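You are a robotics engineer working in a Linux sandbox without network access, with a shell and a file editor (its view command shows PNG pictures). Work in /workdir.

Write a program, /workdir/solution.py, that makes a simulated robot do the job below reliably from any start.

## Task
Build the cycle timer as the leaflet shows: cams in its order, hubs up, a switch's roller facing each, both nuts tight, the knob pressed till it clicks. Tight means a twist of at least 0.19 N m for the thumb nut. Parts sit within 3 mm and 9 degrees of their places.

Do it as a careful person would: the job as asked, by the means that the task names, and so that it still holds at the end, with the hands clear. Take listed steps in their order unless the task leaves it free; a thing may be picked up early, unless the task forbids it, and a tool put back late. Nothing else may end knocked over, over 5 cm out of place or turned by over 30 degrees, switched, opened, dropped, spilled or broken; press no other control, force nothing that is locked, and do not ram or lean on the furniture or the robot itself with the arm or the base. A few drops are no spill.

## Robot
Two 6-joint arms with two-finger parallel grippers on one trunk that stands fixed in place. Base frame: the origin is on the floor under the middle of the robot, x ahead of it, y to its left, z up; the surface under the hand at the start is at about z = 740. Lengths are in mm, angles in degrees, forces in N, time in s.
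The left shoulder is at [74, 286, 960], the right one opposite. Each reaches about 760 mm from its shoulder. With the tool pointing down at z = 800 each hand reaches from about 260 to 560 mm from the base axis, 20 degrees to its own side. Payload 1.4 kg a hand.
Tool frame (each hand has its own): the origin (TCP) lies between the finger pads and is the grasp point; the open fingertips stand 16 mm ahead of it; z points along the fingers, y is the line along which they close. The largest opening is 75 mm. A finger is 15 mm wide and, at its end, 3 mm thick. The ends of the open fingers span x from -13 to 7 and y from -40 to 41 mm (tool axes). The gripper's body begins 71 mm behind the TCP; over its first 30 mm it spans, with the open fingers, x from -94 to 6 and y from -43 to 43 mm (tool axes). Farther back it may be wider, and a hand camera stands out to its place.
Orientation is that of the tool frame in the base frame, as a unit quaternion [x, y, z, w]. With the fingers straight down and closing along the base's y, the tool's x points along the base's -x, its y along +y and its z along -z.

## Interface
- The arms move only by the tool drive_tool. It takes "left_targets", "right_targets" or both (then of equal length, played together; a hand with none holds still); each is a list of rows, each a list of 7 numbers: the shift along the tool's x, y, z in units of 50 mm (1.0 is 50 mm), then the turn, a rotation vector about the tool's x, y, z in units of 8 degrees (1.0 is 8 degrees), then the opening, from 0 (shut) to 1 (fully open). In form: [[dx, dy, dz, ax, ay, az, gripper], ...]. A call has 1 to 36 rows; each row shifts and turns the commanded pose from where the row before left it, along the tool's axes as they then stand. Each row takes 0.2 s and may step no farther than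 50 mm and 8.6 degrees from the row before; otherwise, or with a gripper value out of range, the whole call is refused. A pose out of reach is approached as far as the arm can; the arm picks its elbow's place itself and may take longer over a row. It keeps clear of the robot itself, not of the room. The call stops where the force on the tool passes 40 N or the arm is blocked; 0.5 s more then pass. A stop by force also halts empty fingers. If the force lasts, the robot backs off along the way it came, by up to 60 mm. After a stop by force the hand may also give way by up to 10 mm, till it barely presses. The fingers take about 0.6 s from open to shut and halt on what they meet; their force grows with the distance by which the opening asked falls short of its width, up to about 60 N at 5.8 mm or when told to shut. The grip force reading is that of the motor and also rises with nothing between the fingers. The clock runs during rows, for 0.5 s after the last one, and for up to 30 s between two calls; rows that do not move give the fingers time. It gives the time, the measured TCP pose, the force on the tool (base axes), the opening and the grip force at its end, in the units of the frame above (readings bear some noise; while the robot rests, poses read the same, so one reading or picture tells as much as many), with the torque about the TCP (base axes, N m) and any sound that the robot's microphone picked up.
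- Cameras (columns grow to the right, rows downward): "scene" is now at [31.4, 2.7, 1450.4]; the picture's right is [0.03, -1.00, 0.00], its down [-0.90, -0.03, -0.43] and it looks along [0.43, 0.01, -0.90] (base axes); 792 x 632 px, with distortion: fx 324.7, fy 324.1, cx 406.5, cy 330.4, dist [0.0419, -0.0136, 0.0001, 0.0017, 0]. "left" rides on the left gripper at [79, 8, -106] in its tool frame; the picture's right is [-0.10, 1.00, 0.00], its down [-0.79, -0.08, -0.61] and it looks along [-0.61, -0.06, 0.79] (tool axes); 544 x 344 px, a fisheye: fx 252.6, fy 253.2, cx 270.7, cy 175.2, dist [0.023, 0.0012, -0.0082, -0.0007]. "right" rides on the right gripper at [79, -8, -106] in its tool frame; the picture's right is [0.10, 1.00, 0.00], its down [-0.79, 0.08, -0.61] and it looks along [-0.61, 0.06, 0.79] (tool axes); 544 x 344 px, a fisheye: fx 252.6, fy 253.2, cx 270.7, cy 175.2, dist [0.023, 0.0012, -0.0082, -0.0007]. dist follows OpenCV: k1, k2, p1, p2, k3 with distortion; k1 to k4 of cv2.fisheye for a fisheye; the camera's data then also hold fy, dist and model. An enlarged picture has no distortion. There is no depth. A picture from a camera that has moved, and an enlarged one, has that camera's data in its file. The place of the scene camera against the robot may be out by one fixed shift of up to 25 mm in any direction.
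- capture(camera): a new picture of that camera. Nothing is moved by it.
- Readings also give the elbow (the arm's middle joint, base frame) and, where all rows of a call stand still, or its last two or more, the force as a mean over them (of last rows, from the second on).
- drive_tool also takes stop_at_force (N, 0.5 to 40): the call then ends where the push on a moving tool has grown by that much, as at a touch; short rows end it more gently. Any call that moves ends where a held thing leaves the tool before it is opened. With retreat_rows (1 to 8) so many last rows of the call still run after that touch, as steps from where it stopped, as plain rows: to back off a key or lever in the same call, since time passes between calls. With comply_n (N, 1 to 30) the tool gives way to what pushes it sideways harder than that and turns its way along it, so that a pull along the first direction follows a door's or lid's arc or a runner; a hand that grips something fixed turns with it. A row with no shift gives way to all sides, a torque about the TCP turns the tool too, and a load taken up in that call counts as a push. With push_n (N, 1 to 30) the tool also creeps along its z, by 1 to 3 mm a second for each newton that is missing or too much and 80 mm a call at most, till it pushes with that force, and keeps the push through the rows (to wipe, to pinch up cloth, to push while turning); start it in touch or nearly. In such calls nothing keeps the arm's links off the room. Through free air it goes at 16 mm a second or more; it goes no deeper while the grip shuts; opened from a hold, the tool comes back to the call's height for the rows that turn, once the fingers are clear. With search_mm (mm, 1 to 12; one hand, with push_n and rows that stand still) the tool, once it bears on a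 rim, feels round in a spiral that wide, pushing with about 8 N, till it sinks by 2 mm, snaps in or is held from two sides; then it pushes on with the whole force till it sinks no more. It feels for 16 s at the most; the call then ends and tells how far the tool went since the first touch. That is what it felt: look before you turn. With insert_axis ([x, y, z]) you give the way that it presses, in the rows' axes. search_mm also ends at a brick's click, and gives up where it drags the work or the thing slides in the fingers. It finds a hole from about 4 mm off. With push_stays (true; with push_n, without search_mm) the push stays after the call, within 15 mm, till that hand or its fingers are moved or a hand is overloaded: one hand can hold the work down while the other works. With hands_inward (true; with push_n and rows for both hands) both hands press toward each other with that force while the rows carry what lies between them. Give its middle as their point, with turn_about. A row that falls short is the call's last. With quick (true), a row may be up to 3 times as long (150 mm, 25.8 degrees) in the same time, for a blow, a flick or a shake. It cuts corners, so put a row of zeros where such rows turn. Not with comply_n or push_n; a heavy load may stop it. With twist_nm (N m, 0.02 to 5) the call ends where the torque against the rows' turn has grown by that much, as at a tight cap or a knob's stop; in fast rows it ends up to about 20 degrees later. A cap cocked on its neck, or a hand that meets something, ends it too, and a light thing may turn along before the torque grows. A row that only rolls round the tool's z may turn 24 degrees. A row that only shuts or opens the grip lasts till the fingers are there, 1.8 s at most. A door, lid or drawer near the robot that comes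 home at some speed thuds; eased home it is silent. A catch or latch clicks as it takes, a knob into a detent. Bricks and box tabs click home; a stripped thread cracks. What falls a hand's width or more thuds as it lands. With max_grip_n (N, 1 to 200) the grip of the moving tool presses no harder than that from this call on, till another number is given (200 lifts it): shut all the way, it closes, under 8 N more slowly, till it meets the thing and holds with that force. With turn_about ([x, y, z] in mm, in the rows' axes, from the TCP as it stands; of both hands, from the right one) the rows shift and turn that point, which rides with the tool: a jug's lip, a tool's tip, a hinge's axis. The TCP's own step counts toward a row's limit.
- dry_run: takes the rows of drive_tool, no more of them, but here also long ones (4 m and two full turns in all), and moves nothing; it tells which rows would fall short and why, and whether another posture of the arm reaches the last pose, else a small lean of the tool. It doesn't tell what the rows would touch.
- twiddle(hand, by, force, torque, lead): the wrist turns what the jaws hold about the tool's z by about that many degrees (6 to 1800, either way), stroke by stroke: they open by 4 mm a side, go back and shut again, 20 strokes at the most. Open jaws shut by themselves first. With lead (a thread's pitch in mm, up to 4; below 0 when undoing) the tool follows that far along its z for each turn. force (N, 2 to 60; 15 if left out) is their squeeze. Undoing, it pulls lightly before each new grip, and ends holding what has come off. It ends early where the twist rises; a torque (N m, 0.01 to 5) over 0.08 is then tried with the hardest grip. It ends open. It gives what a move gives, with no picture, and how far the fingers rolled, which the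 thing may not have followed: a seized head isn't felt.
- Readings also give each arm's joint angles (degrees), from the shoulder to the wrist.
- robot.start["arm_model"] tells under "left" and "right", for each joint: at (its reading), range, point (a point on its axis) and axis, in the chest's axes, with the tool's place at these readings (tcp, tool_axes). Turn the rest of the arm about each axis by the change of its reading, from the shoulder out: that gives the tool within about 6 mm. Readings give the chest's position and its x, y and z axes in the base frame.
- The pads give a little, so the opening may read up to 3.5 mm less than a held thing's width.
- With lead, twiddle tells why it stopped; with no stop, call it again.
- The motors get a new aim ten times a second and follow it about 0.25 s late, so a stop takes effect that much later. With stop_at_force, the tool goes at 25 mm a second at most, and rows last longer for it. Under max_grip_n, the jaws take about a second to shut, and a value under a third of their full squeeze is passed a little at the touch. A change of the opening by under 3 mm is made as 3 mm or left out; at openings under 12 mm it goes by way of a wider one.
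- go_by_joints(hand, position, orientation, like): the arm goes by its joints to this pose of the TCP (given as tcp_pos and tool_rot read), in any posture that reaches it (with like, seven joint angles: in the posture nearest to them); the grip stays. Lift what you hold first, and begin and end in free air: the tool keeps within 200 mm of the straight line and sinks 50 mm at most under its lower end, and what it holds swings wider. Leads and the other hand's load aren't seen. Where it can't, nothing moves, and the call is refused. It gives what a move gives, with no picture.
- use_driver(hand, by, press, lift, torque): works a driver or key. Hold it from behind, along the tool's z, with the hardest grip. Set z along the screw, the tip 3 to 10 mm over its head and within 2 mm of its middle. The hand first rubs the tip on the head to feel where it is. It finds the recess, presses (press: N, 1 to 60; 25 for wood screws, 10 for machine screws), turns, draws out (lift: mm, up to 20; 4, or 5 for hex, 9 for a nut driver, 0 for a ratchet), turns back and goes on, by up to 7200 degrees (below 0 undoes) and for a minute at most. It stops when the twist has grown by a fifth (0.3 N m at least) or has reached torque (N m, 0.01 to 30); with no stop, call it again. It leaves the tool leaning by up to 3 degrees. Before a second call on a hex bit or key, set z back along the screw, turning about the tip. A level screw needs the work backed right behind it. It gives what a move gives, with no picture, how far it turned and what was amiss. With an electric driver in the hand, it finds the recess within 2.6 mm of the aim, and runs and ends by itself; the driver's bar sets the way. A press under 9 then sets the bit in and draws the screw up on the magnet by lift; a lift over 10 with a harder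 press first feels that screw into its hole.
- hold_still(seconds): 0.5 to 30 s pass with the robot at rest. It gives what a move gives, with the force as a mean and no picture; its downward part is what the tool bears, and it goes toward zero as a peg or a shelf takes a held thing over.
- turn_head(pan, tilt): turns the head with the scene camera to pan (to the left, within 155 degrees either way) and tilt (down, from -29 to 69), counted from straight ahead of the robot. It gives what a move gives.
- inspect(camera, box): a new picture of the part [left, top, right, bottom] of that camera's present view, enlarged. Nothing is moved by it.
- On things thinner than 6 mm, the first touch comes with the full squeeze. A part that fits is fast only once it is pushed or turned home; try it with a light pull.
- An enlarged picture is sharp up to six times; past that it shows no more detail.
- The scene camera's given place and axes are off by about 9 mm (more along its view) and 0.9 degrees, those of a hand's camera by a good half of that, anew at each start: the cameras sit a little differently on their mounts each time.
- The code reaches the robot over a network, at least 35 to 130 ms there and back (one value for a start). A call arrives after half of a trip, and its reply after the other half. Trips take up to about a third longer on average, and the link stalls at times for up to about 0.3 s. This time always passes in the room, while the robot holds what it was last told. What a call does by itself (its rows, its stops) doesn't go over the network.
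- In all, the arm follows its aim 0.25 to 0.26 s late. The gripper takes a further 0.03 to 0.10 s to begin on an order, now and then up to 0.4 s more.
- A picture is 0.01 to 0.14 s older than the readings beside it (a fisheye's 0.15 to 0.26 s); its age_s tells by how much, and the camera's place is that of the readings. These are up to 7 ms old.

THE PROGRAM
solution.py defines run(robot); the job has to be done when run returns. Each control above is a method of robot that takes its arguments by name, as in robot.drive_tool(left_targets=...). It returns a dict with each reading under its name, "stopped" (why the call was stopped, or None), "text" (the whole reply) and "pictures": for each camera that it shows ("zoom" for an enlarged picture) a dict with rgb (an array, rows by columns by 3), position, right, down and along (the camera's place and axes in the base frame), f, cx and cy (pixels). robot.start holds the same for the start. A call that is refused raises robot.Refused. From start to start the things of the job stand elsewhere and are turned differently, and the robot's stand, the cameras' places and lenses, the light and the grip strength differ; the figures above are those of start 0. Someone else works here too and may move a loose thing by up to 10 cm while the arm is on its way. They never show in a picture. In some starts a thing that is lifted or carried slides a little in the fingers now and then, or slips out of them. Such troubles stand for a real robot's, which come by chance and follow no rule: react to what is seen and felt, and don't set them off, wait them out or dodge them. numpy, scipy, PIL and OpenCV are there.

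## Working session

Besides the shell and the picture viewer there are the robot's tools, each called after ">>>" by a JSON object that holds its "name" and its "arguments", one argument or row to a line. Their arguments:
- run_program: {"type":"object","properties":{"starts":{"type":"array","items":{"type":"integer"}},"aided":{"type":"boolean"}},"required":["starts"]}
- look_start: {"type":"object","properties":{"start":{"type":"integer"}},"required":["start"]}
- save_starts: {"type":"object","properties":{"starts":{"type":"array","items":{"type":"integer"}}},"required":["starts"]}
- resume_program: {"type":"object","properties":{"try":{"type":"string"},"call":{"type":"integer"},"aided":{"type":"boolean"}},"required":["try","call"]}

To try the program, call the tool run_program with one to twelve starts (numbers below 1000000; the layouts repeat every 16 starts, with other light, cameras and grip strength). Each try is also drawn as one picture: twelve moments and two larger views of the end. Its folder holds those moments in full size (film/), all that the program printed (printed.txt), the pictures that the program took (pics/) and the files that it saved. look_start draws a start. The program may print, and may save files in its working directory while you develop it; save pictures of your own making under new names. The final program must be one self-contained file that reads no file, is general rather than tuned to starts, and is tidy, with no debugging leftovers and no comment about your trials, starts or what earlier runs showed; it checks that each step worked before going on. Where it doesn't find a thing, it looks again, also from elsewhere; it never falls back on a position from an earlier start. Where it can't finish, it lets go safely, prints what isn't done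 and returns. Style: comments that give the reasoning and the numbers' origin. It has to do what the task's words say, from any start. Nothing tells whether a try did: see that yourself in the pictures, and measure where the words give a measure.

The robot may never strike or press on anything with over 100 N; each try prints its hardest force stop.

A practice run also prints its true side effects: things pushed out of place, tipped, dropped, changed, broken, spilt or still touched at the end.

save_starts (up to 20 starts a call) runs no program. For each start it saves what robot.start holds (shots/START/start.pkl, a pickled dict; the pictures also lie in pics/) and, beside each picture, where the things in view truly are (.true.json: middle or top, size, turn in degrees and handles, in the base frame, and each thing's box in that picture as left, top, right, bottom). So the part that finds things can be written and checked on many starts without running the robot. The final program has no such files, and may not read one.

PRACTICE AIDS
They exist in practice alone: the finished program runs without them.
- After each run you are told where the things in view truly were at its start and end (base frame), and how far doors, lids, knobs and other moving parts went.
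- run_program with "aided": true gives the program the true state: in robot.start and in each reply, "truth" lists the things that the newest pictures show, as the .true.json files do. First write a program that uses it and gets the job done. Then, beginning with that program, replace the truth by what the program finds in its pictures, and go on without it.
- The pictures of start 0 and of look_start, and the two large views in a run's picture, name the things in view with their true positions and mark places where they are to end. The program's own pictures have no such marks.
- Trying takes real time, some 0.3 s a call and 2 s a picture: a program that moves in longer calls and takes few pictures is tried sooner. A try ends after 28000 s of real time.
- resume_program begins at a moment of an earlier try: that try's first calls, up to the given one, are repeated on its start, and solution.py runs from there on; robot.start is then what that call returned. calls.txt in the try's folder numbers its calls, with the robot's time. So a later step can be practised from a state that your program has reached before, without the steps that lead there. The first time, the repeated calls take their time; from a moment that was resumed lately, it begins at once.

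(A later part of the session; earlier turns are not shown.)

>>> {"name": "run_program", "arguments": {
  "starts": [160,161,162,163,164,165,166,167,170,171,173,174]
}}

```text
start 160: the program ran to its end; ended at 1581 s after 897 calls; force stops 0; side effects: none; picture: runs/034_start160/film.png
truly, at the start (base frame, mm): timer frame middle [448.0, 14.0, 799.0], turned 131.0 degrees; ratchet wheel middle [318.0, 16.0, 744.0], turned -158.0 degrees; switch spacer middle [571.0, -214.0, 744.0], turned 139.0 degrees; blue cam middle [278.0, 90.0, 745.0], turned -17.0 degrees; micro switch middle [483.0, -383.0, 745.0], turned 2.0 degrees; green cam middle [467.0, 185.0, 745.0], turned 134.0 degrees; micro switch middle [648.0, -400.0, 745.0], turned -89.0 degrees; yellow cam middle [196.0, 8.0, 745.0], turned -48.0 degrees; micro switch middle [483.0, -217.0, 745.0], turned -71.0 degrees; red cam middle [363.0, 112.0, 745.0], turned 26.0 degrees; micro switch middle [451.0, -298.0, 745.0], turned 66.0 degrees; white cam middle [366.0, 253.0, 745.0], turned 134.0 degrees; micro switch middle [614.0, -288.0, 745.0], turned 174.0 degrees; top plate middle [635.0, -162.0, 753.0], turned -63.0 degrees; cycle dial middle [195.0, 238.0, 744.0], turned -60.0 degrees; thumb nut middle [579.0, -22.0, 748.0], turned 22.0 degrees
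truly, at the end (base frame, mm): timer frame middle [448.0, 15.0, 799.0], turned 131.0 degrees; ratchet wheel middle [461.0, -1.0, 774.0], turned 130.0 degrees; switch spacer middle [430.0, 35.0, 774.0], turned -49.0 degrees; blue cam middle [460.0, -1.0, 783.0], turned 130.0 degrees; micro switch middle [432.0, 33.0, 794.0], turned 131.0 degrees; green cam middle [460.0, -1.0, 794.0], turned 130.0 degrees; micro switch middle [432.0, 33.0, 827.0], turned 131.0 degrees; yellow cam middle [461.0, -1.0, 805.0], turned 130.0 degrees; micro switch middle [431.0, 33.0, 783.0], turned 130.0 degrees; red cam middle [461.0, -1.0, 816.0], turned 130.0 degrees; micro switch middle [432.0, 33.0, 805.0], turned 130.0 degrees; white cam middle [462.0, 1.0, 827.0], turned 130.0 degrees; micro switch middle [431.0, 33.0, 816.0], turned 130.0 degrees; top plate middle [447.0, 15.0, 835.0], turned 130.0 degrees; cycle dial middle [460.0, -1.0, 841.0], turned 131.0 degrees; thumb nut middle [492.0, -37.0, 845.0], turned -60.0 degrees
At the switch: the right arm was stopped: stopped in row 5 (right hand): the held thing left the tool; the commanded pose is now the measured one
The cycle timer is built.

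start 161: the program ran to its end; ended at 1457 s after 879 calls; force stops 1, the hardest at 40 N; side effects: none; picture: runs/034_start161/film.png
truly, at the start (base frame, mm): timer frame middle [456.0, 196.0, 799.0], turned -179.0 degrees; ratchet wheel middle [299.0, 306.0, 744.0], turned -43.0 degrees; switch spacer middle [302.0, 186.0, 744.0], turned -39.0 degrees; blue cam middle [530.0, 443.0, 745.0], turned -15.0 degrees; micro switch middle [465.0, -183.0, 745.0], turned -3.0 degrees; green cam middle [507.0, 31.0, 745.0], turned -60.0 degrees; micro switch middle [315.0, -242.0, 745.0], turned -28.0 degrees; yellow cam middle [429.0, 405.0, 745.0], turned -96.0 degrees; micro switch middle [322.0, -143.0, 745.0], turned 10.0 degrees; red cam middle [384.0, 308.0, 745.0], turned 65.0 degrees; micro switch middle [381.0, -77.0, 745.0], turned 134.0 degrees; white cam middle [539.0, 322.0, 745.0], turned 51.0 degrees; micro switch middle [401.0, 25.0, 745.0], turned -44.0 degrees; top plate middle [588.0, -55.0, 753.0], turned -82.0 degrees; cycle dial middle [363.0, 473.0, 744.0], turned -91.0 degrees; thumb nut middle [606.0, 77.0, 748.0], turned -70.0 degrees
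truly, at the end (base frame, mm): timer frame middle [456.0, 196.0, 799.0], turned -178.0 degrees; ratchet wheel middle [476.0, 197.0, 774.0], turned -178.0 degrees; switch spacer middle [429.0, 195.0, 774.0], turned -178.0 degrees; blue cam middle [476.0, 197.0, 783.0], turned -178.0 degrees; micro switch middle [431.0, 196.0, 816.0], turned -178.0 degrees; green cam middle [476.0, 197.0, 794.0], turned -178.0 degrees; micro switch middle [431.0, 196.0, 827.0], turned -178.0 degrees; yellow cam middle [476.0, 197.0, 805.0], turned -178.0 degrees; micro switch middle [432.0, 195.0, 794.0], turned -178.0 degrees; red cam middle [476.0, 197.0, 816.0], turned -178.0 degrees; micro switch middle [431.0, 196.0, 783.0], turned -179.0 degrees; white cam middle [476.0, 198.0, 827.0], turned -178.0 degrees; micro switch middle [431.0, 196.0, 805.0], turned -178.0 degrees; top plate middle [456.0, 197.0, 835.0], turned -179.0 degrees; cycle dial middle [476.0, 197.0, 841.0], turned -178.0 degrees; thumb nut middle [524.0, 198.0, 845.0], turned -8.0 degrees
The cycle timer is built.

start 162: the program ran to its end; ended at 1682 s after 1037 calls; force stops 0; side effects: none; picture: runs/034_start162/film.png
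truly, at the start (base frame, mm): timer frame middle [514.0, 145.0, 799.0], turned 96.0 degrees; ratchet wheel middle [332.0, 66.0, 744.0], turned 143.0 degrees; switch spacer middle [387.0, 215.0, 744.0], turned -54.0 degrees; blue cam middle [641.0, 323.0, 745.0], turned -126.0 degrees; micro switch middle [465.0, -19.0, 745.0], turned 66.0 degrees; green cam middle [619.0, 75.0, 745.0], turned 31.0 degrees; micro switch middle [285.0, -12.0, 745.0], turned -116.0 degrees; yellow cam middle [611.0, 447.0, 745.0], turned -142.0 degrees; micro switch middle [362.0, -151.0, 745.0], turned -82.0 degrees; red cam middle [685.0, 154.0, 745.0], turned -71.0 degrees; micro switch middle [390.0, -282.0, 745.0], turned -17.0 degrees; white cam middle [585.0, 281.0, 745.0], turned -118.0 degrees; micro switch middle [492.0, -232.0, 745.0], turned 100.0 degrees; top plate middle [561.0, -101.0, 753.0], turned -117.0 degrees; cycle dial middle [763.0, 210.0, 744.0], turned 24.0 degrees; thumb nut middle [408.0, 25.0, 748.0], turned 77.0 degrees
truly, at the end (base frame, mm): timer frame middle [514.0, 144.0, 799.0], turned 96.0 degrees; ratchet wheel middle [516.0, 124.0, 774.0], turned 96.0 degrees; switch spacer middle [512.0, 171.0, 774.0], turned 97.0 degrees; blue cam middle [516.0, 124.0, 783.0], turned 96.0 degrees; micro switch middle [511.0, 168.0, 794.0], turned 96.0 degrees; green cam middle [516.0, 124.0, 794.0], turned 96.0 degrees; micro switch middle [511.0, 168.0, 783.0], turned 96.0 degrees; yellow cam middle [516.0, 124.0, 805.0], turned 96.0 degrees; micro switch middle [512.0, 169.0, 827.0], turned 96.0 degrees; red cam middle [516.0, 124.0, 816.0], turned 96.0 degrees; micro switch middle [512.0, 169.0, 816.0], turned 96.0 degrees; white cam middle [518.0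, 124.0, 827.0], turned 96.0 degrees; micro switch middle [511.0, 168.0, 805.0], turned 96.0 degrees; top plate middle [514.0, 144.0, 835.0], turned 96.0 degrees; cycle dial middle [516.0, 124.0, 841.0], turned 96.0 degrees; thumb nut middle [521.0, 76.0, 845.0], turned -18.0 degrees
The cycle timer is built.

start 163: the program ran to its end; ended at 1362 s after 799 calls; force stops 0; side effects: none; picture: runs/034_start163/film.png
truly, at the start (base frame, mm): timer frame middle [429.0, 178.0, 799.0], turned -68.0 degrees; ratchet wheel middle [277.0, 286.0, 744.0], turned -37.0 degrees; switch spacer middle [278.0, 184.0, 744.0], turned -61.0 degrees; blue cam middle [551.0, 257.0, 745.0], turned -129.0 degrees; micro switch middle [563.0, -141.0, 745.0], turned 6.0 degrees; green cam middle [549.0, 399.0, 745.0], turned 6.0 degrees; micro switch middle [503.0, -60.0, 745.0], turned -82.0 degrees; yellow cam middle [317.0, 370.0, 745.0], turned -89.0 degrees; micro switch middle [537.0, 177.0, 745.0], turned 54.0 degrees; red cam middle [404.0, 323.0, 745.0], turned 35.0 degrees; micro switch middle [312.0, -141.0, 745.0], turned 178.0 degrees; white cam middle [523.0, 478.0, 745.0], turned 77.0 degrees; micro switch middle [432.0, -118.0, 745.0], turned -43.0 degrees; top plate middle [587.0, 32.0, 753.0], turned -108.0 degrees; cycle dial middle [345.0, 559.0, 744.0], turned -99.0 degrees; thumb nut middle [330.0, -46.0, 748.0], turned -175.0 degrees
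truly, at the end (base frame, mm): timer frame middle [429.0, 178.0, 799.0], turned -68.0 degrees; ratchet wheel middle [421.0, 197.0, 774.0], turned -68.0 degrees; switch spacer middle [438.0, 154.0, 774.0], turned -68.0 degrees; blue cam middle [421.0, 197.0, 783.0], turned -68.0 degrees; micro switch middle [438.0, 156.0, 827.0], turned -68.0 degrees; green cam middle [421.0, 197.0, 794.0], turned -68.0 degrees; micro switch middle [438.0, 156.0, 816.0], turned -68.0 degrees; yellow cam middle [421.0, 197.0, 805.0], turned -68.0 degrees; micro switch middle [437.0, 156.0, 783.0], turned -68.0 degrees; red cam middle [421.0, 197.0, 816.0], turned -68.0 degrees; micro switch middle [437.0, 156.0, 794.0], turned -68.0 degrees; white cam middle [420.0, 196.0, 827.0], turned -68.0 degrees; micro switch middle [438.0, 156.0, 805.0], turned -68.0 degrees; top plate middle [429.0, 178.0, 835.0], turned -68.0 degrees; cycle dial middle [422.0, 197.0, 841.0], turned -68.0 degrees; thumb nut middle [454.0, 115.0, 845.0], turned 74.0 degrees
The cycle timer is built.

start 164: the program ran to its end; ended at 1638 s after 956 calls; force stops 0; side effects: none; picture: runs/034_start164/film.png
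truly, at the start (base frame, mm): timer frame middle [540.0, 174.0, 799.0], turned -93.0 degrees; ratchet wheel middle [439.0, 210.0, 744.0], turned 21.0 degrees; switch spacer middle [335.0, 11.0, 744.0], turned -47.0 degrees; blue cam middle [562.0, 310.0, 745.0], turned -77.0 degrees; micro switch middle [408.0, -73.0, 745.0], turned -114.0 degrees; green cam middle [649.0, 306.0, 745.0], turned -20.0 degrees; micro switch middle [378.0, 90.0, 745.0], turned 27.0 degrees; yellow cam middle [658.0, 377.0, 745.0], turned -83.0 degrees; micro switch middle [538.0, -214.0, 745.0], turned -46.0 degrees; red cam middle [478.0, 349.0, 745.0], turned -40.0 degrees; micro switch middle [337.0, -70.0, 745.0], turned 35.0 degrees; white cam middle [642.0, 135.0, 745.0], turned 96.0 degrees; micro switch middle [478.0, -116.0, 745.0], turned 133.0 degrees; top plate middle [629.0, -40.0, 753.0], turned -89.0 degrees; cycle dial middle [370.0, 515.0, 744.0], turned -106.0 degrees; thumb nut middle [445.0, 117.0, 748.0], turned -180.0 degrees
truly, at the end (base frame, mm): timer frame middle [540.0, 174.0, 799.0], turned -94.0 degrees; ratchet wheel middle [542.0, 194.0, 774.0], turned -94.0 degrees; switch spacer middle [538.0, 147.0, 774.0], turned -93.0 degrees; blue cam middle [541.0, 194.0, 783.0], turned -94.0 degrees; micro switch middle [539.0, 150.0, 805.0], turned -94.0 degrees; green cam middle [542.0, 194.0, 794.0], turned -94.0 degrees; micro switch middle [539.0, 150.0, 783.0], turned -94.0 degrees; yellow cam middle [542.0, 194.0, 805.0], turned -94.0 degrees; micro switch middle [539.0, 150.0, 827.0], turned -93.0 degrees; red cam middle [542.0, 194.0, 816.0], turned -94.0 degrees; micro switch middle [539.0, 150.0, 794.0], turned -94.0 degrees; white cam middle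 [540.0, 194.0, 827.0], turned -94.0 degrees; micro switch middle [539.0, 150.0, 816.0], turned -94.0 degrees; top plate middle [540.0, 174.0, 835.0], turned -94.0 degrees; cycle dial middle [542.0, 194.0, 841.0], turned -94.0 degrees; thumb nut middle [545.0, 242.0, 845.0], turned -3.0 degrees
The cycle timer is built.

start 165: the program ran to its end; ended at 1441 s after 876 calls; force stops 0; side effects: none; picture: runs/034_start165/film.png
truly, at the start (base frame, mm): timer frame middle [467.0, 150.0, 799.0], turned -93.0 degrees; ratchet wheel middle [317.0, 209.0, 744.0], turned -92.0 degrees; switch spacer middle [395.0, -40.0, 744.0], turned -167.0 degrees; blue cam middle [332.0, 297.0, 745.0], turned -86.0 degrees; micro switch middle [366.0, 47.0, 745.0], turned 149.0 degrees; green cam middle [597.0, 302.0, 745.0], turned -93.0 degrees; micro switch middle [501.0, -235.0, 745.0], turned 121.0 degrees; yellow cam middle [434.0, 444.0, 745.0], turned -51.0 degrees; micro switch middle [389.0, -191.0, 745.0], turned -173.0 degrees; red cam middle [613.0, 112.0, 745.0], turned -62.0 degrees; micro switch middle [260.0, -127.0, 745.0], turned -72.0 degrees; white cam middle [652.0, 385.0, 745.0], turned -83.0 degrees; micro switch middle [310.0, -55.0, 745.0], turned -70.0 degrees; top plate middle [524.0, -59.0, 753.0], turned -107.0 degrees; cycle dial middle [449.0, 529.0, 744.0], turned -85.0 degrees; thumb nut middle [608.0, 203.0, 748.0], turned 152.0 degrees
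truly, at the end (base frame, mm): timer frame middle [467.0, 150.0, 799.0], turned -93.0 degrees; ratchet wheel middle [468.0, 170.0, 774.0], turned -93.0 degrees; switch spacer middle [466.0, 123.0, 774.0], turned 87.0 degrees; blue cam middle [468.0, 170.0, 783.0], turned -93.0 degrees; micro switch middle [466.0, 126.0, 794.0], turned -94.0 degrees; green cam middle [468.0, 170.0, 794.0], turned -93.0 degrees; micro switch middle [466.0, 126.0, 816.0], turned -93.0 degrees; yellow cam middle [468.0, 170.0, 805.0], turned -93.0 degrees; micro switch middle [466.0, 126.0, 827.0], turned -94.0 degrees; red cam middle [468.0, 170.0, 816.0], turned -93.0 degrees; micro switch middle [466.0, 126.0, 805.0], turned -93.0 degrees; white cam middle [466.0, 170.0, 827.0], turned -93.0 degrees; micro switch middle [466.0, 126.0, 783.0], turned -93.0 degrees; top plate middle [467.0, 149.0, 835.0], turned -93.0 degrees; cycle dial middle [468.0, 170.0, 841.0], turned -93.0 degrees; thumb nut middle [470.0, 218.0, 845.0], turned 118.0 degrees
The cycle timer is built.

start 166: the program ran to its end; ended at 1271 s after 777 calls; force stops 0; side effects: none; picture: runs/034_start166/film.png
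truly, at the start (base frame, mm): timer frame middle [377.0, 137.0, 799.0], turned -85.0 degrees; ratchet wheel middle [430.0, 297.0, 744.0], turned 82.0 degrees; switch spacer middle [575.0, -140.0, 744.0], turned -37.0 degrees; blue cam middle [387.0, 424.0, 745.0], turned -51.0 degrees; micro switch middle [403.0, -12.0, 745.0], turned -61.0 degrees; green cam middle [280.0, 158.0, 745.0], turned 47.0 degrees; micro switch middle [312.0, -131.0, 745.0], turned 58.0 degrees; yellow cam middle [281.0, 249.0, 745.0], turned -86.0 degrees; micro switch middle [322.0, -42.0, 745.0], turned -160.0 degrees; red cam middle [536.0, 157.0, 745.0], turned 137.0 degrees; micro switch middle [237.0, -105.0, 745.0], turned -74.0 degrees; white cam middle [472.0, 386.0, 745.0], turned -68.0 degrees; micro switch middle [365.0, -266.0, 745.0], turned 45.0 degrees; top plate middle [479.0, -38.0, 753.0], turned -81.0 degrees; cycle dial middle [357.0, 516.0, 744.0], turned -128.0 degrees; thumb nut middle [472.0, 136.0, 748.0], turned -97.0 degrees
truly, at the end (base frame, mm): timer frame middle [377.0, 137.0, 799.0], turned -85.0 degrees; ratchet wheel middle [375.0, 157.0, 774.0], turned -85.0 degrees; switch spacer middle [379.0, 110.0, 774.0], turned 93.0 degrees; blue cam middle [375.0, 157.0, 783.0], turned -85.0 degrees; micro switch middle [379.0, 113.0, 805.0], turned -85.0 degrees; green cam middle [375.0, 157.0, 794.0], turned -85.0 degrees; micro switch middle [379.0, 113.0, 794.0], turned -85.0 degrees; yellow cam middle [375.0, 157.0, 805.0], turned -85.0 degrees; micro switch middle [379.0, 113.0, 783.0], turned -85.0 degrees; red cam middle [375.0, 157.0, 816.0], turned -85.0 degrees; micro switch middle [378.0, 113.0, 816.0], turned -86.0 degrees; white cam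 middle [373.0, 157.0, 827.0], turned -85.0 degrees; micro switch middle [379.0, 113.0, 827.0], turned -85.0 degrees; top plate middle [376.0, 138.0, 835.0], turned -85.0 degrees; cycle dial middle [375.0, 157.0, 841.0], turned -85.0 degrees; thumb nut middle [371.0, 205.0, 845.0], turned -53.0 degrees
At the switch: the left arm was stopped: stopped in row 4 (left hand): the held thing left the tool; the commanded pose is now the measured one
The cycle timer is built.

start 167: the program ran to its end; ended at 1464 s after 879 calls; force stops 0; side effects: none; picture: runs/034_start167/film.png
truly, at the start (base frame, mm): timer frame middle [416.0, 198.0, 799.0], turned -83.0 degrees; ratchet wheel middle [297.0, 318.0, 744.0], turned -87.0 degrees; switch spacer middle [544.0, -171.0, 744.0], turned 9.0 degrees; blue cam middle [413.0, 450.0, 745.0], turned -83.0 degrees; micro switch middle [628.0, -102.0, 745.0], turned 149.0 degrees; green cam middle [520.0, 170.0, 745.0], turned 67.0 degrees; micro switch middle [225.0, -164.0, 745.0], turned 96.0 degrees; yellow cam middle [567.0, 386.0, 745.0], turned -98.0 degrees; micro switch middle [363.0, -215.0, 745.0], turned -91.0 degrees; red cam middle [516.0, 267.0, 745.0], turned -58.0 degrees; micro switch middle [265.0, 89.0, 745.0], turned -67.0 degrees; white cam middle [437.0, 38.0, 745.0], turned -55.0 degrees; micro switch middle [428.0, -67.0, 745.0], turned 101.0 degrees; top plate middle [498.0, -74.0, 753.0], turned -89.0 degrees; cycle dial middle [498.0, 413.0, 744.0], turned -102.0 degrees; thumb nut middle [356.0, 66.0, 748.0], turned -32.0 degrees
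truly, at the end (base frame, mm): timer frame middle [416.0, 198.0, 799.0], turned -83.0 degrees; ratchet wheel middle [414.0, 218.0, 774.0], turned -84.0 degrees; switch spacer middle [420.0, 171.0, 774.0], turned -84.0 degrees; blue cam middle [414.0, 218.0, 783.0], turned -84.0 degrees; micro switch middle [420.0, 174.0, 827.0], turned -84.0 degrees; green cam middle [414.0, 218.0, 794.0], turned -84.0 degrees; micro switch middle [420.0, 174.0, 816.0], turned -83.0 degrees; yellow cam middle [414.0, 218.0, 805.0], turned -84.0 degrees; micro switch middle [420.0, 174.0, 794.0], turned -84.0 degrees; red cam middle [414.0, 218.0, 816.0], turned -83.0 degrees; micro switch middle [419.0, 174.0, 783.0], turned -84.0 degrees; white cam middle [412.0, 218.0, 827.0], turned -83.0 degrees; micro switch middle [420.0, 174.0, 805.0], turned -83.0 degrees; top plate middle [417.0, 198.0, 835.0], turned -83.0 degrees; cycle dial middle [414.0, 218.0, 841.0], turned -83.0 degrees; thumb nut middle [424.0, 130.0, 845.0], turned 47.0 degrees
The cycle timer is built.

start 170: the program ran to its end; ended at 1416 s after 861 calls; force stops 0; side effects: none; picture: runs/034_start170/film.png
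truly, at the start (base frame, mm): timer frame middle [485.0, 150.0, 799.0], turned -88.0 degrees; ratchet wheel middle [518.0, 416.0, 744.0], turned -119.0 degrees; switch spacer middle [495.0, -168.0, 744.0], turned -93.0 degrees; blue cam middle [418.0, 369.0, 745.0], turned -72.0 degrees; micro switch middle [574.0, 98.0, 745.0], turned 163.0 degrees; green cam middle [432.0, 271.0, 745.0], turned 94.0 degrees; micro switch middle [301.0, -53.0, 745.0], turned 172.0 degrees; yellow cam middle [252.0, 324.0, 745.0], turned -43.0 degrees; micro switch middle [399.0, -85.0, 745.0], turned 117.0 degrees; red cam middle [381.0, 102.0, 745.0], turned 70.0 degrees; micro switch middle [293.0, 103.0, 745.0], turned 161.0 degrees; white cam middle [390.0, 193.0, 745.0], turned -121.0 degrees; micro switch middle [348.0, -225.0, 745.0], turned -70.0 degrees; top plate middle [570.0, -53.0, 753.0], turned -60.0 degrees; cycle dial middle [309.0, 507.0, 744.0], turned -140.0 degrees; thumb nut middle [269.0, 21.0, 748.0], turned -162.0 degrees
truly, at the end (base frame, mm): timer frame middle [485.0, 150.0, 799.0], turned -88.0 degrees; ratchet wheel middle [484.0, 170.0, 774.0], turned -89.0 degrees; switch spacer middle [485.0, 123.0, 774.0], turned -87.0 degrees; blue cam middle [483.0, 170.0, 783.0], turned -88.0 degrees; micro switch middle [485.0, 126.0, 827.0], turned -88.0 degrees; green cam middle [483.0, 170.0, 794.0], turned -88.0 degrees; micro switch middle [486.0, 126.0, 783.0], turned -87.0 degrees; yellow cam middle [483.0, 170.0, 805.0], turned -88.0 degrees; micro switch middle [485.0, 126.0, 805.0], turned -88.0 degrees; red cam middle [483.0, 170.0, 816.0], turned -88.0 degrees; micro switch middle [485.0, 125.0, 794.0], turned -87.0 degrees; white cam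 middle [482.0, 170.0, 827.0], turned -88.0 degrees; micro switch middle [485.0, 126.0, 816.0], turned -88.0 degrees; top plate middle [484.0, 151.0, 835.0], turned -88.0 degrees; cycle dial middle [483.0, 170.0, 841.0], turned -88.0 degrees; thumb nut middle [482.0, 218.0, 845.0], turned 155.0 degrees
The cycle timer is built.

start 171: the program ran to its end; ended at 1423 s after 890 calls; force stops 0; side effects: none; picture: runs/034_start171/film.png
truly, at the start (base frame, mm): timer frame middle [376.0, 258.0, 799.0], turned -48.0 degrees; ratchet wheel middle [195.0, 192.0, 744.0], turned -50.0 degrees; switch spacer middle [544.0, 79.0, 744.0], turned -134.0 degrees; blue cam middle [306.0, 403.0, 745.0], turned -173.0 degrees; micro switch middle [405.0, 401.0, 745.0], turned 177.0 degrees; green cam middle [222.0, 385.0, 745.0], turned -102.0 degrees; micro switch middle [374.0, 68.0, 745.0], turned -78.0 degrees; yellow cam middle [280.0, 204.0, 745.0], turned -1.0 degrees; micro switch middle [239.0, 122.0, 745.0], turned 57.0 degrees; red cam middle [495.0, 342.0, 745.0], turned 158.0 degrees; micro switch middle [571.0, -99.0, 745.0], turned 33.0 degrees; white cam middle [210.0, 581.0, 745.0], turned -115.0 degrees; micro switch middle [637.0, 8.0, 745.0], turned 94.0 degrees; top plate middle [613.0, 196.0, 753.0], turned -52.0 degrees; cycle dial middle [169.0, 451.0, 744.0], turned -63.0 degrees; thumb nut middle [336.0, 148.0, 748.0], turned -87.0 degrees
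truly, at the end (base frame, mm): timer frame middle [375.0, 257.0, 799.0], turned -48.0 degrees; ratchet wheel middle [362.0, 272.0, 774.0], turned -48.0 degrees; switch spacer middle [394.0, 237.0, 774.0], turned -48.0 degrees; blue cam middle [362.0, 273.0, 783.0], turned -48.0 degrees; micro switch middle [391.0, 240.0, 805.0], turned -48.0 degrees; green cam middle [362.0, 272.0, 794.0], turned -48.0 degrees; micro switch middle [391.0, 239.0, 783.0], turned -48.0 degrees; yellow cam middle [362.0, 272.0, 805.0], turned -48.0 degrees; micro switch middle [391.0, 239.0, 794.0], turned -48.0 degrees; red cam middle [362.0, 272.0, 816.0], turned -48.0 degrees; micro switch middle [391.0, 240.0, 816.0], turned -48.0 degrees; white cam middle [360.0, 271.0, 827.0], turned -48.0 degrees; micro switch middle [391.0, 239.0, 827.0], turned -47.0 degrees; top plate middle [375.0, 258.0, 835.0], turned -48.0 degrees; cycle dial middle [362.0, 272.0, 841.0], turned -48.0 degrees; thumb nut middle [330.0, 308.0, 845.0], turned -121.0 degrees
The cycle timer is built.

start 173: the program ran to its end; ended at 1766 s after 1055 calls; force stops 0; side effects: none; picture: runs/034_start173/film.png
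truly, at the start (base frame, mm): timer frame middle [415.0, 206.0, 799.0], turned -177.0 degrees; ratchet wheel middle [223.0, 223.0, 744.0], turned -35.0 degrees; switch spacer middle [206.0, -117.0, 744.0], turned -147.0 degrees; blue cam middle [367.0, 397.0, 745.0], turned -34.0 degrees; micro switch middle [370.0, -155.0, 745.0], turned -148.0 degrees; green cam middle [450.0, 62.0, 745.0], turned -27.0 degrees; micro switch middle [248.0, 4.0, 745.0], turned -1.0 degrees; yellow cam middle [251.0, 309.0, 745.0], turned -75.0 degrees; micro switch middle [344.0, 93.0, 745.0], turned -82.0 degrees; red cam middle [398.0, 302.0, 745.0], turned 165.0 degrees; micro switch middle [329.0, -40.0, 745.0], turned -161.0 degrees; white cam middle [273.0, 125.0, 745.0], turned -125.0 degrees; micro switch middle [338.0, -227.0, 745.0], turned -106.0 degrees; top plate middle [463.0, -63.0, 753.0], turned -95.0 degrees; cycle dial middle [424.0, 492.0, 744.0], turned -104.0 degrees; thumb nut middle [188.0, 43.0, 748.0], turned -4.0 degrees
truly, at the end (base frame, mm): timer frame middle [415.0, 206.0, 799.0], turned -177.0 degrees; ratchet wheel middle [435.0, 207.0, 774.0], turned -178.0 degrees; switch spacer middle [388.0, 205.0, 774.0], turned 2.0 degrees; blue cam middle [435.0, 207.0, 783.0], turned -178.0 degrees; micro switch middle [391.0, 204.0, 816.0], turned -177.0 degrees; green cam middle [435.0, 207.0, 794.0], turned -178.0 degrees; micro switch middle [391.0, 204.0, 827.0], turned -178.0 degrees; yellow cam middle [435.0, 207.0, 805.0], turned -178.0 degrees; micro switch middle [391.0, 205.0, 805.0], turned -177.0 degrees; red cam middle [435.0, 206.0, 816.0], turned -178.0 degrees; micro switch middle [391.0, 205.0, 783.0], turned -178.0 degrees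; white cam middle [435.0, 208.0, 827.0], turned -178.0 degrees; micro switch middle [391.0, 205.0, 794.0], turned -177.0 degrees; top plate middle [416.0, 205.0, 835.0], turned -178.0 degrees; cycle dial middle [435.0, 206.0, 841.0], turned -178.0 degrees; thumb nut middle [483.0, 209.0, 845.0], turned -136.0 degrees
At the thumb nut: the thumb nut was lost from sight
The cycle timer is built.

start 174: the program ran to its end; ended at 1536 s after 912 calls; force stops 0; side effects: none; picture: runs/034_start174/film.png
truly, at the start (base frame, mm): timer frame middle [393.0, 104.0, 799.0], turned 21.0 degrees; ratchet wheel middle [270.0, 55.0, 744.0], turned -52.0 degrees; switch spacer middle [369.0, -186.0, 744.0], turned 105.0 degrees; blue cam middle [220.0, 144.0, 745.0], turned -29.0 degrees; micro switch middle [573.0, -223.0, 745.0], turned -179.0 degrees; green cam middle [369.0, 229.0, 745.0], turned -125.0 degrees; micro switch middle [400.0, -324.0, 745.0], turned -68.0 degrees; yellow cam middle [182.0, 202.0, 745.0], turned -59.0 degrees; micro switch middle [643.0, -107.0, 745.0], turned 94.0 degrees; red cam middle [301.0, 197.0, 745.0], turned 22.0 degrees; micro switch middle [323.0, -126.0, 745.0], turned -77.0 degrees; white cam middle [322.0, 316.0, 745.0], turned -67.0 degrees; micro switch middle [341.0, -39.0, 745.0], turned 119.0 degrees; top plate middle [482.0, -72.0, 753.0], turned -53.0 degrees; cycle dial middle [248.0, 355.0, 744.0], turned -72.0 degrees; thumb nut middle [516.0, -10.0, 748.0], turned -37.0 degrees
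truly, at the end (base frame, mm): timer frame middle [393.0, 104.0, 799.0], turned 21.0 degrees; ratchet wheel middle [375.0, 97.0, 774.0], turned 21.0 degrees; switch spacer middle [418.0, 114.0, 774.0], turned 21.0 degrees; blue cam middle [375.0, 96.0, 783.0], turned 21.0 degrees; micro switch middle [415.0, 113.0, 816.0], turned 21.0 degrees; green cam middle [375.0, 97.0, 794.0], turned 21.0 degrees; micro switch middle [416.0, 112.0, 805.0], turned 21.0 degrees; yellow cam middle [374.0, 97.0, 805.0], turned 21.0 degrees; micro switch middle [416.0, 112.0, 827.0], turned 21.0 degrees; red cam middle [374.0, 97.0, 816.0], turned 21.0 degrees; micro switch middle [415.0, 113.0, 783.0], turned 21.0 degrees; white cam middle [375.0, 95.0, 827.0], turned 21.0 degrees; micro switch middle [415.0, 113.0, 794.0], turned 21.0 degrees; top plate middle [394.0, 104.0, 835.0], turned 21.0 degrees; cycle dial middle [375.0, 96.0, 841.0], turned 21.0 degrees; thumb nut middle [330.0, 79.0, 845.0], turned 167.0 degrees
The cycle timer is built.
```

```bash
cd /workdir; ls runs/034_start161; tail -25 runs/034_start161/calls.txt | cut -c1-260; grep -n -i -E "force|stopp" runs/034_start161/calls.txt | grep -v -i "stop_at_force\|force=" | cut -c1-260 | head
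```

```text
calls.txt
film
film.png
pics
printed.txt
solution.py
855 1423.4 s drive_tool
856 1423.5 s inspect
857 1423.6 s inspect
858 1425.5 s drive_tool
859 1425.5 s inspect
860 1425.7 s inspect
861 1427.1 s drive_tool
862 1428.6 s drive_tool
863 1428.7 s inspect
864 1429.9 s go_by_joints
865 1433.7 s drive_tool
866 1433.8 s inspect
867 1437.0 s drive_tool
868 1439.5 s drive_tool
869 1441.1 s drive_tool
870 1442.3 s drive_tool
871 1443.5 s drive_tool
872 1444.6 s drive_tool
873 1445.8 s drive_tool
874 1447.0 s drive_tool
875 1448.1 s drive_tool
876 1449.5 s drive_tool
877 1450.8 s drive_tool
878 1451.6 s go_by_joints
879 1456.5 s drive_tool
```

View /workdir/runs/034_start161/film.png

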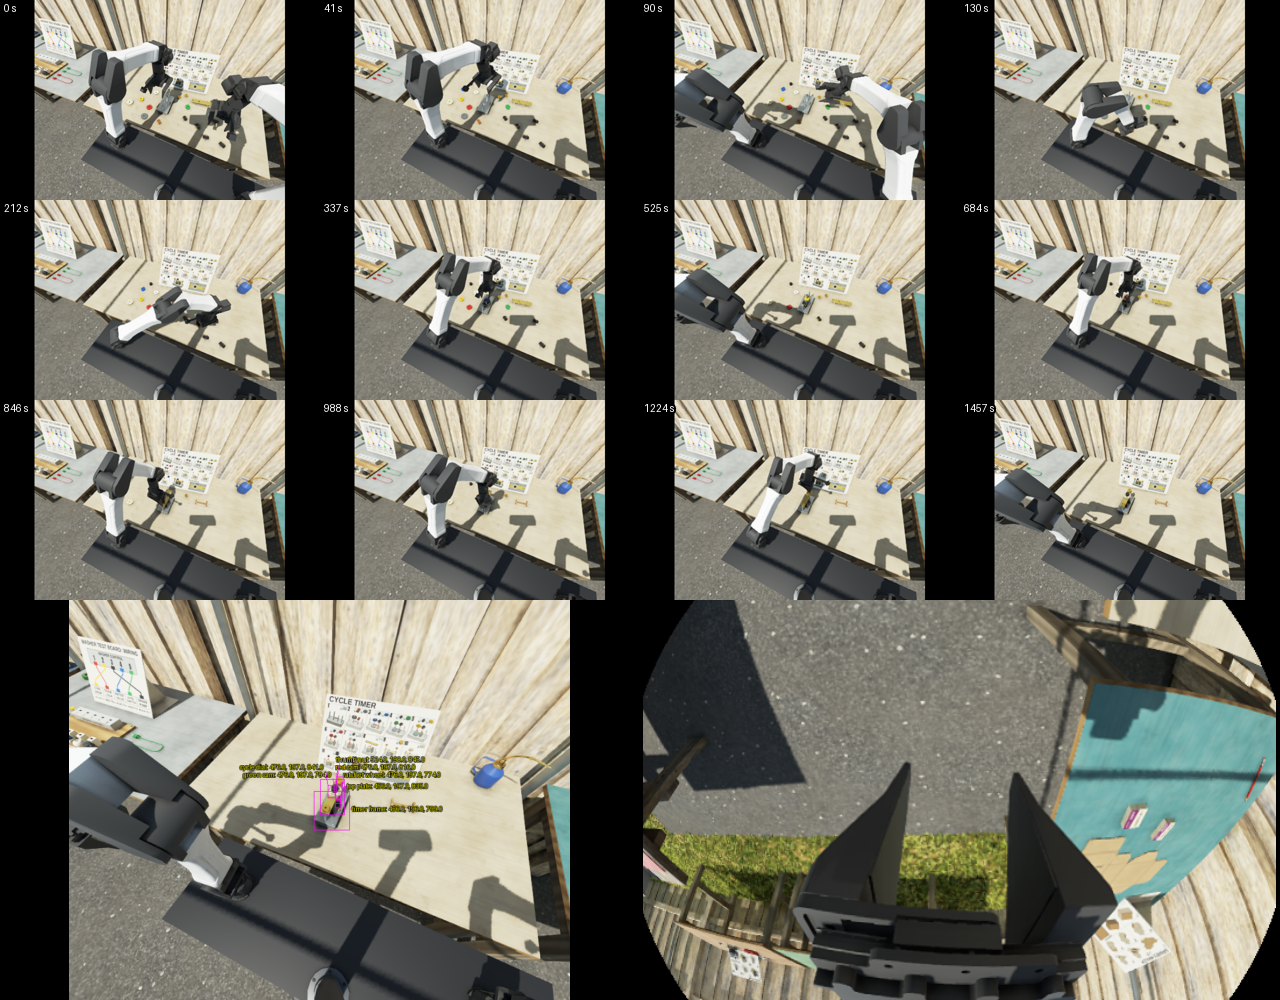

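```bash
cd /workdir && ls runs/034_start161/pics | tail -8; ls runs/034_start161/film; sed -n 2500,2721p solution.py
```

```text
920_zoom.json
920_zoom.png
921_zoom.json
921_zoom.png
924_zoom.json
924_zoom.png
928_zoom.json
928_zoom.png
00_0s.png
01_41s.png
02_90s.png
03_130s.png
04_212s.png
05_337s.png
06_525s.png
07_684s.png
08_846s.png
09_988s.png
10_1224s.png
11_1457s.png
        arm.set_opening(opening_for(width, PLAY_AT_PICK))
        arm.glide(shift(z=HOVER) @ goal)

    # Fitting it.

    def choose_turn(self, arm, seat):
        """The best of the part's right poses for the way it is held, and the height over
        that at which to let go."""
        world, options = self.world, []
        obstacles = world.obstacles()
        for turn in seat_turns(arm.load.kind):
            target = seat.pose @ pose(rz(turn))
            tool = world.place(world.frame) @ target @ inv(arm.held)
            cost, short = seat_cost(obstacles, tool, arm.read('width'), seat.slides, SLACK - 1)
            options.append((cost + reach_cost(world, arm.side, tool, seat.rise, SLACK), turn, short, target))
        cost, _, short, target = min(options)
        if not np.isfinite(cost):
            raise Trouble(f'the {arm.load.name} is held so that it cannot be fitted')
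        return target, short

    def sight(self, arm):
        """Looks at the held part and the frame from one pose, so that the readings' errors
        cancel; gives the frame's pose."""
        self.eyes.measure_load(arm)
        seen = self.eyes.measure(arm, self.world.frame)
        if seen is None:
            self.world.frame.last_seen = self.world.place(self.world.frame)
            raise Trouble('the frame is not where it was')
        return seen

    def fit(self, arm, seat):
        """Puts the held part over its shaft, pins or stud and lets it go there."""
        thing = arm.load
        target, short = self.choose_turn(arm, seat)
        frame, thing.target = self.world.place(self.world.frame), target

        def at(height, aside=(0., 0.)):
            """The tool's pose with the part that far over its seat."""
            return frame @ shift(*aside, height) @ target @ inv(arm.held)

        def part(q):
            """The part's pose in the frame's axes."""
            return inv(frame) @ self.world.tool(arm.side, q) @ arm.held

        def depth():
            return seat.entry - part(arm.q)[2, 3]

        def is_on():
            """Deep enough, and not because it slid down beside them: a sighting errs by under 5 mm."""
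            return depth() > seat.sure and norm((part(arm.q) - target)[:2, 3]) < 6
        entry = seat.entry - seat.pose[2, 3]
        arm.travel(arm.joints_for(at(entry + 22)))
        frame = self.sight(arm)
        bias = np.zeros(2)
        for offset in ((0, 0), (0, 0), (-1.6, 0), (1.6, 0), (0, 1.4), (0, -1.4)):
            aside = bias + (rz(yaw_of(inv(frame) @ arm.tool)) @ (*offset, 0))[:2]
            arm.glide(at(entry + 9, aside))
            for look in range(6):
                arm.poise(at(entry - 1.5, aside), 8.)
                frame = self.sight(arm)
                ahead = part(arm.q + arm.shoulder_turn(arm.q, 1.5 - depth()))
                miss = norm((apply(ahead, seat.holes) - apply(target, seat.holes))[:, :2] - aside, axis=1).max()
                if miss < .8 + .15 * look:
                    break
            arm.stroke(8 - depth(), .4)
            frame = self.sight(arm)
            if depth() < seat.sure:
                # A sighting errs mostly along the line of sight. A part that is held up is truly
                # at depth 0, so the depth at which it is seen tells by how much.
                ray = part(arm.q)[:3, 3] - apply(inv(frame) @ arm.tool, EYE)
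                bias = np.clip(depth(), -3, 3) * ray[:2] / -ray[2]
                arm.wiggle(at(entry - 6, bias), 4.)
                frame = self.sight(arm)
            if is_on():
                break
        else:
            raise Trouble(f'the {thing.name} did not go on')
        if seat.slides:
            arm.glide(at(short - 2), step=8., may_stop=True, stop_at_force=20)
            if entry - depth() > short + 8:
                raise Trouble(f'the {thing.name} stuck on its way down')
        arm.load, seat.thing, thing.seat = None, thing, target
        arm.release()
        arm.glide(at(entry + 22))

    def finish(self, seat):
        """Makes sure of a part that was let go on its seat, and fastens it if it is to be."""
        thing = seat.thing
        arm = next((arm for arm in self.arms.values() if not arm.parked), None)
        height = self.height_of(arm, seat)[0] if arm else None
        for roll in (0, 80, -80):       # it may be hidden from where the hand is
            if height is None:
                height = self.height_of(self.eyes.overlook(thing, roll), seat)[0]
        if height is None:
            seat.thing = None
            thing.lose(self.world.place(thing), falling=True)
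            raise Trouble(f'the {thing.name} is not on its seat')
        if thing.name == 'thumb nut':
            self.screw_down(seat)
        elif thing.name == 'knob':
            self.press_home(seat)
        elif height > 3:
            raise Trouble(f'the {thing.name} stands {height:.0f} mm over its seat')
        elif thing.name == 'top plate':
            self.world.frame.kind = CLOSED_FRAME

    def height_of(self, arm, seat):
        """How far over its seat a part is seen (None if it is not), and the frame as seen."""
        world, thing = self.world, seat.thing
        view = arm.look(apply(world.place(world.frame), corners_of(world.frame, 5)))
        frame = self.eyes.measure(arm, world.frame, view)
        if frame is None:
            return None, None
        home = inv(world.camera(view)) @ frame @ thing.target
        screens = self.eyes.screens(view, thing)
        fits = [fit_shape(thing.kind.shape, home @ shift(z=z), view, screens, (.5, .5, 3, 1.5, 1.5, 4), 2.)
                for z in np.arange(0, min(seat.entry - seat.pose[2, 3], 15), 1.5)]
        fit = max(fits, key=lambda fit: fit.score)
        if .2 < fit.score < .55:
            fit = nudge(thing.kind.shape, fit, view, screens, (.5, .5, 3, 1.5, 1.5, 4), (.8, .8, 1, 1, 1, 2))
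        height = (inv(home) @ fit.T)[2, 3]
        if fit.score < thing.kind.least_score or height < -3:
            return None, frame
        # Under 2 mm it is the fit's own error, except for the parts that are yet to go down.
        thing.seat = thing.target @ shift(z=height if height > 2 or not seat.slides else 0.)
        return height, frame

    def watch(self, arm, seat):
        """The height of a part that is being fastened, and its pose as this arm sees it."""
        height, frame = self.height_of(arm, seat)
        if height is None:
            raise Trouble(f'the {seat.thing.name} was lost from sight')
        return height, frame @ seat.thing.seat

    # The nuts.

    def screw_down(self, seat):
        """Runs a nut down its stud, stroke by stroke, and tightens it."""
        nut = seat.thing
        side, grip, first, last = plan_turning(self.world, nut)
        arm, wide = self.eyes.ready(side), opening_for(2 * nut.kind.radius, PLAY_AT_NUT)
        arm.opening = wide
        arm.travel(arm.joints_for(shift(z=15) @ self.world.place(nut) @ pose(rz(first)) @ grip))
        height, axis = self.watch(arm, seat)
        arm.glide(axis @ pose(rz(first)) @ grip, step=8.)
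        # The thread's pitch is 1 mm; three turns more are allowed for it to catch.
        for _ in range(int(360 * (height + 3) / (first - last)) + 2):
            self.grip_nut(arm, nut, 30.)
            # On a nut that has come home the fingers slip and walk off it, so near its seat
            # (the height is seen to 2 mm at worst) the stroke is made in short pieces.
            piece = first - last if height > 1.8 + (first - last) / 360 else 29.
            yaw, home = first, False
            while yaw > last and not home:
                arm.orbit(axis @ shift(z=-1), grip, yaw, max(last, yaw - piece))
                yaw, home = max(last, yaw - piece), arm.read('ft_torque')[2] > SNUG
            arm.set_opening(wide)
            arm.confirm_aim()
            arm.orbit(axis, grip, yaw, first)
            height, axis = self.watch(arm, seat)
            if height < 3 and (home or height < -1.5) and self.wring(arm, nut, axis, grip, first):
                self.rise(arm)
                return
        raise Trouble('a thumb nut did not come tight')

    def grip_nut(self, arm, nut, force):
        arm.set_opening(0., force)
        if not -5 < arm.read('width') - 2 * nut.kind.radius < 3:
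            raise Trouble('the fingers missed a thumb nut')

    def wring(self, arm, nut, axis, grip, first):
        """Turns on in small steps with the hardest grip; tells whether the nut came tight."""
        arm.settle(arm.joints_for(axis @ pose(rz(first)) @ grip))
        self.grip_nut(arm, nut, 200.)
        yaw, torques, most = first, [0.], 0.
        while most < FIRM and first - yaw < 32:
            step = 2. if most < .7 * FIRM else 1.3
            arm.orbit(axis, grip, yaw, yaw - step)
            yaw -= step
            torques.append(arm.read('ft_torque')[2])
            most = max(most, np.mean(torques[-2:]))     # one reading is off by some 0.03
        arm.set_opening(opening_for(2 * nut.kind.radius, PLAY_AT_NUT))
        return most >= TIGHT

    # The knob.

    def press_home(self, seat):
        """Presses the knob with the shut fingertips, harder and harder, till it clicks."""
        knob = seat.thing
        side, goal = plan_pressing(self.world, knob)
        arm, grip = self.eyes.ready(side), inv(self.world.place(knob)) @ goal
        arm.opening = AJAR
        arm.travel(arm.joints_for(shift(z=16) @ goal))
        _, at = self.watch(arm, seat)
        arm.set_opening(0.)
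        arm.poise(at @ grip, 6.)
        arm.stroke(6.5, .7)
        touch = arm.q
        for force in range(6, 35, 4):       # push fits take up to 25 N; the robot stops at 40
            last = self.has_clicked()       # one step more makes sure that it is right down
            going = arm.bear_down(touch, force)
            if last or not going or arm.read('force')[2] > 31:
                break
        arm.bear_down(touch, 0.)
        arm.glide(shift(z=16) @ at @ grip)
        arm.set_opening(AJAR)
        if not self.has_clicked():
            raise Trouble('the knob did not click')

    def has_clicked(self):
        return 'snap' in self.link.sounds or 'click' in self.link.sounds


def run(robot):
    builder = Builder(robot)
    try:
        builder.build()
        print('The cycle timer is built.')
    except MISHAPS as trouble:
        left = ', '.join(name for name, _ in builder.steps) if builder.steps else 'all of it'
        print(f'Stopped, because {trouble}. Not done: {left}.')
    finally:
        builder.leave_off()
```

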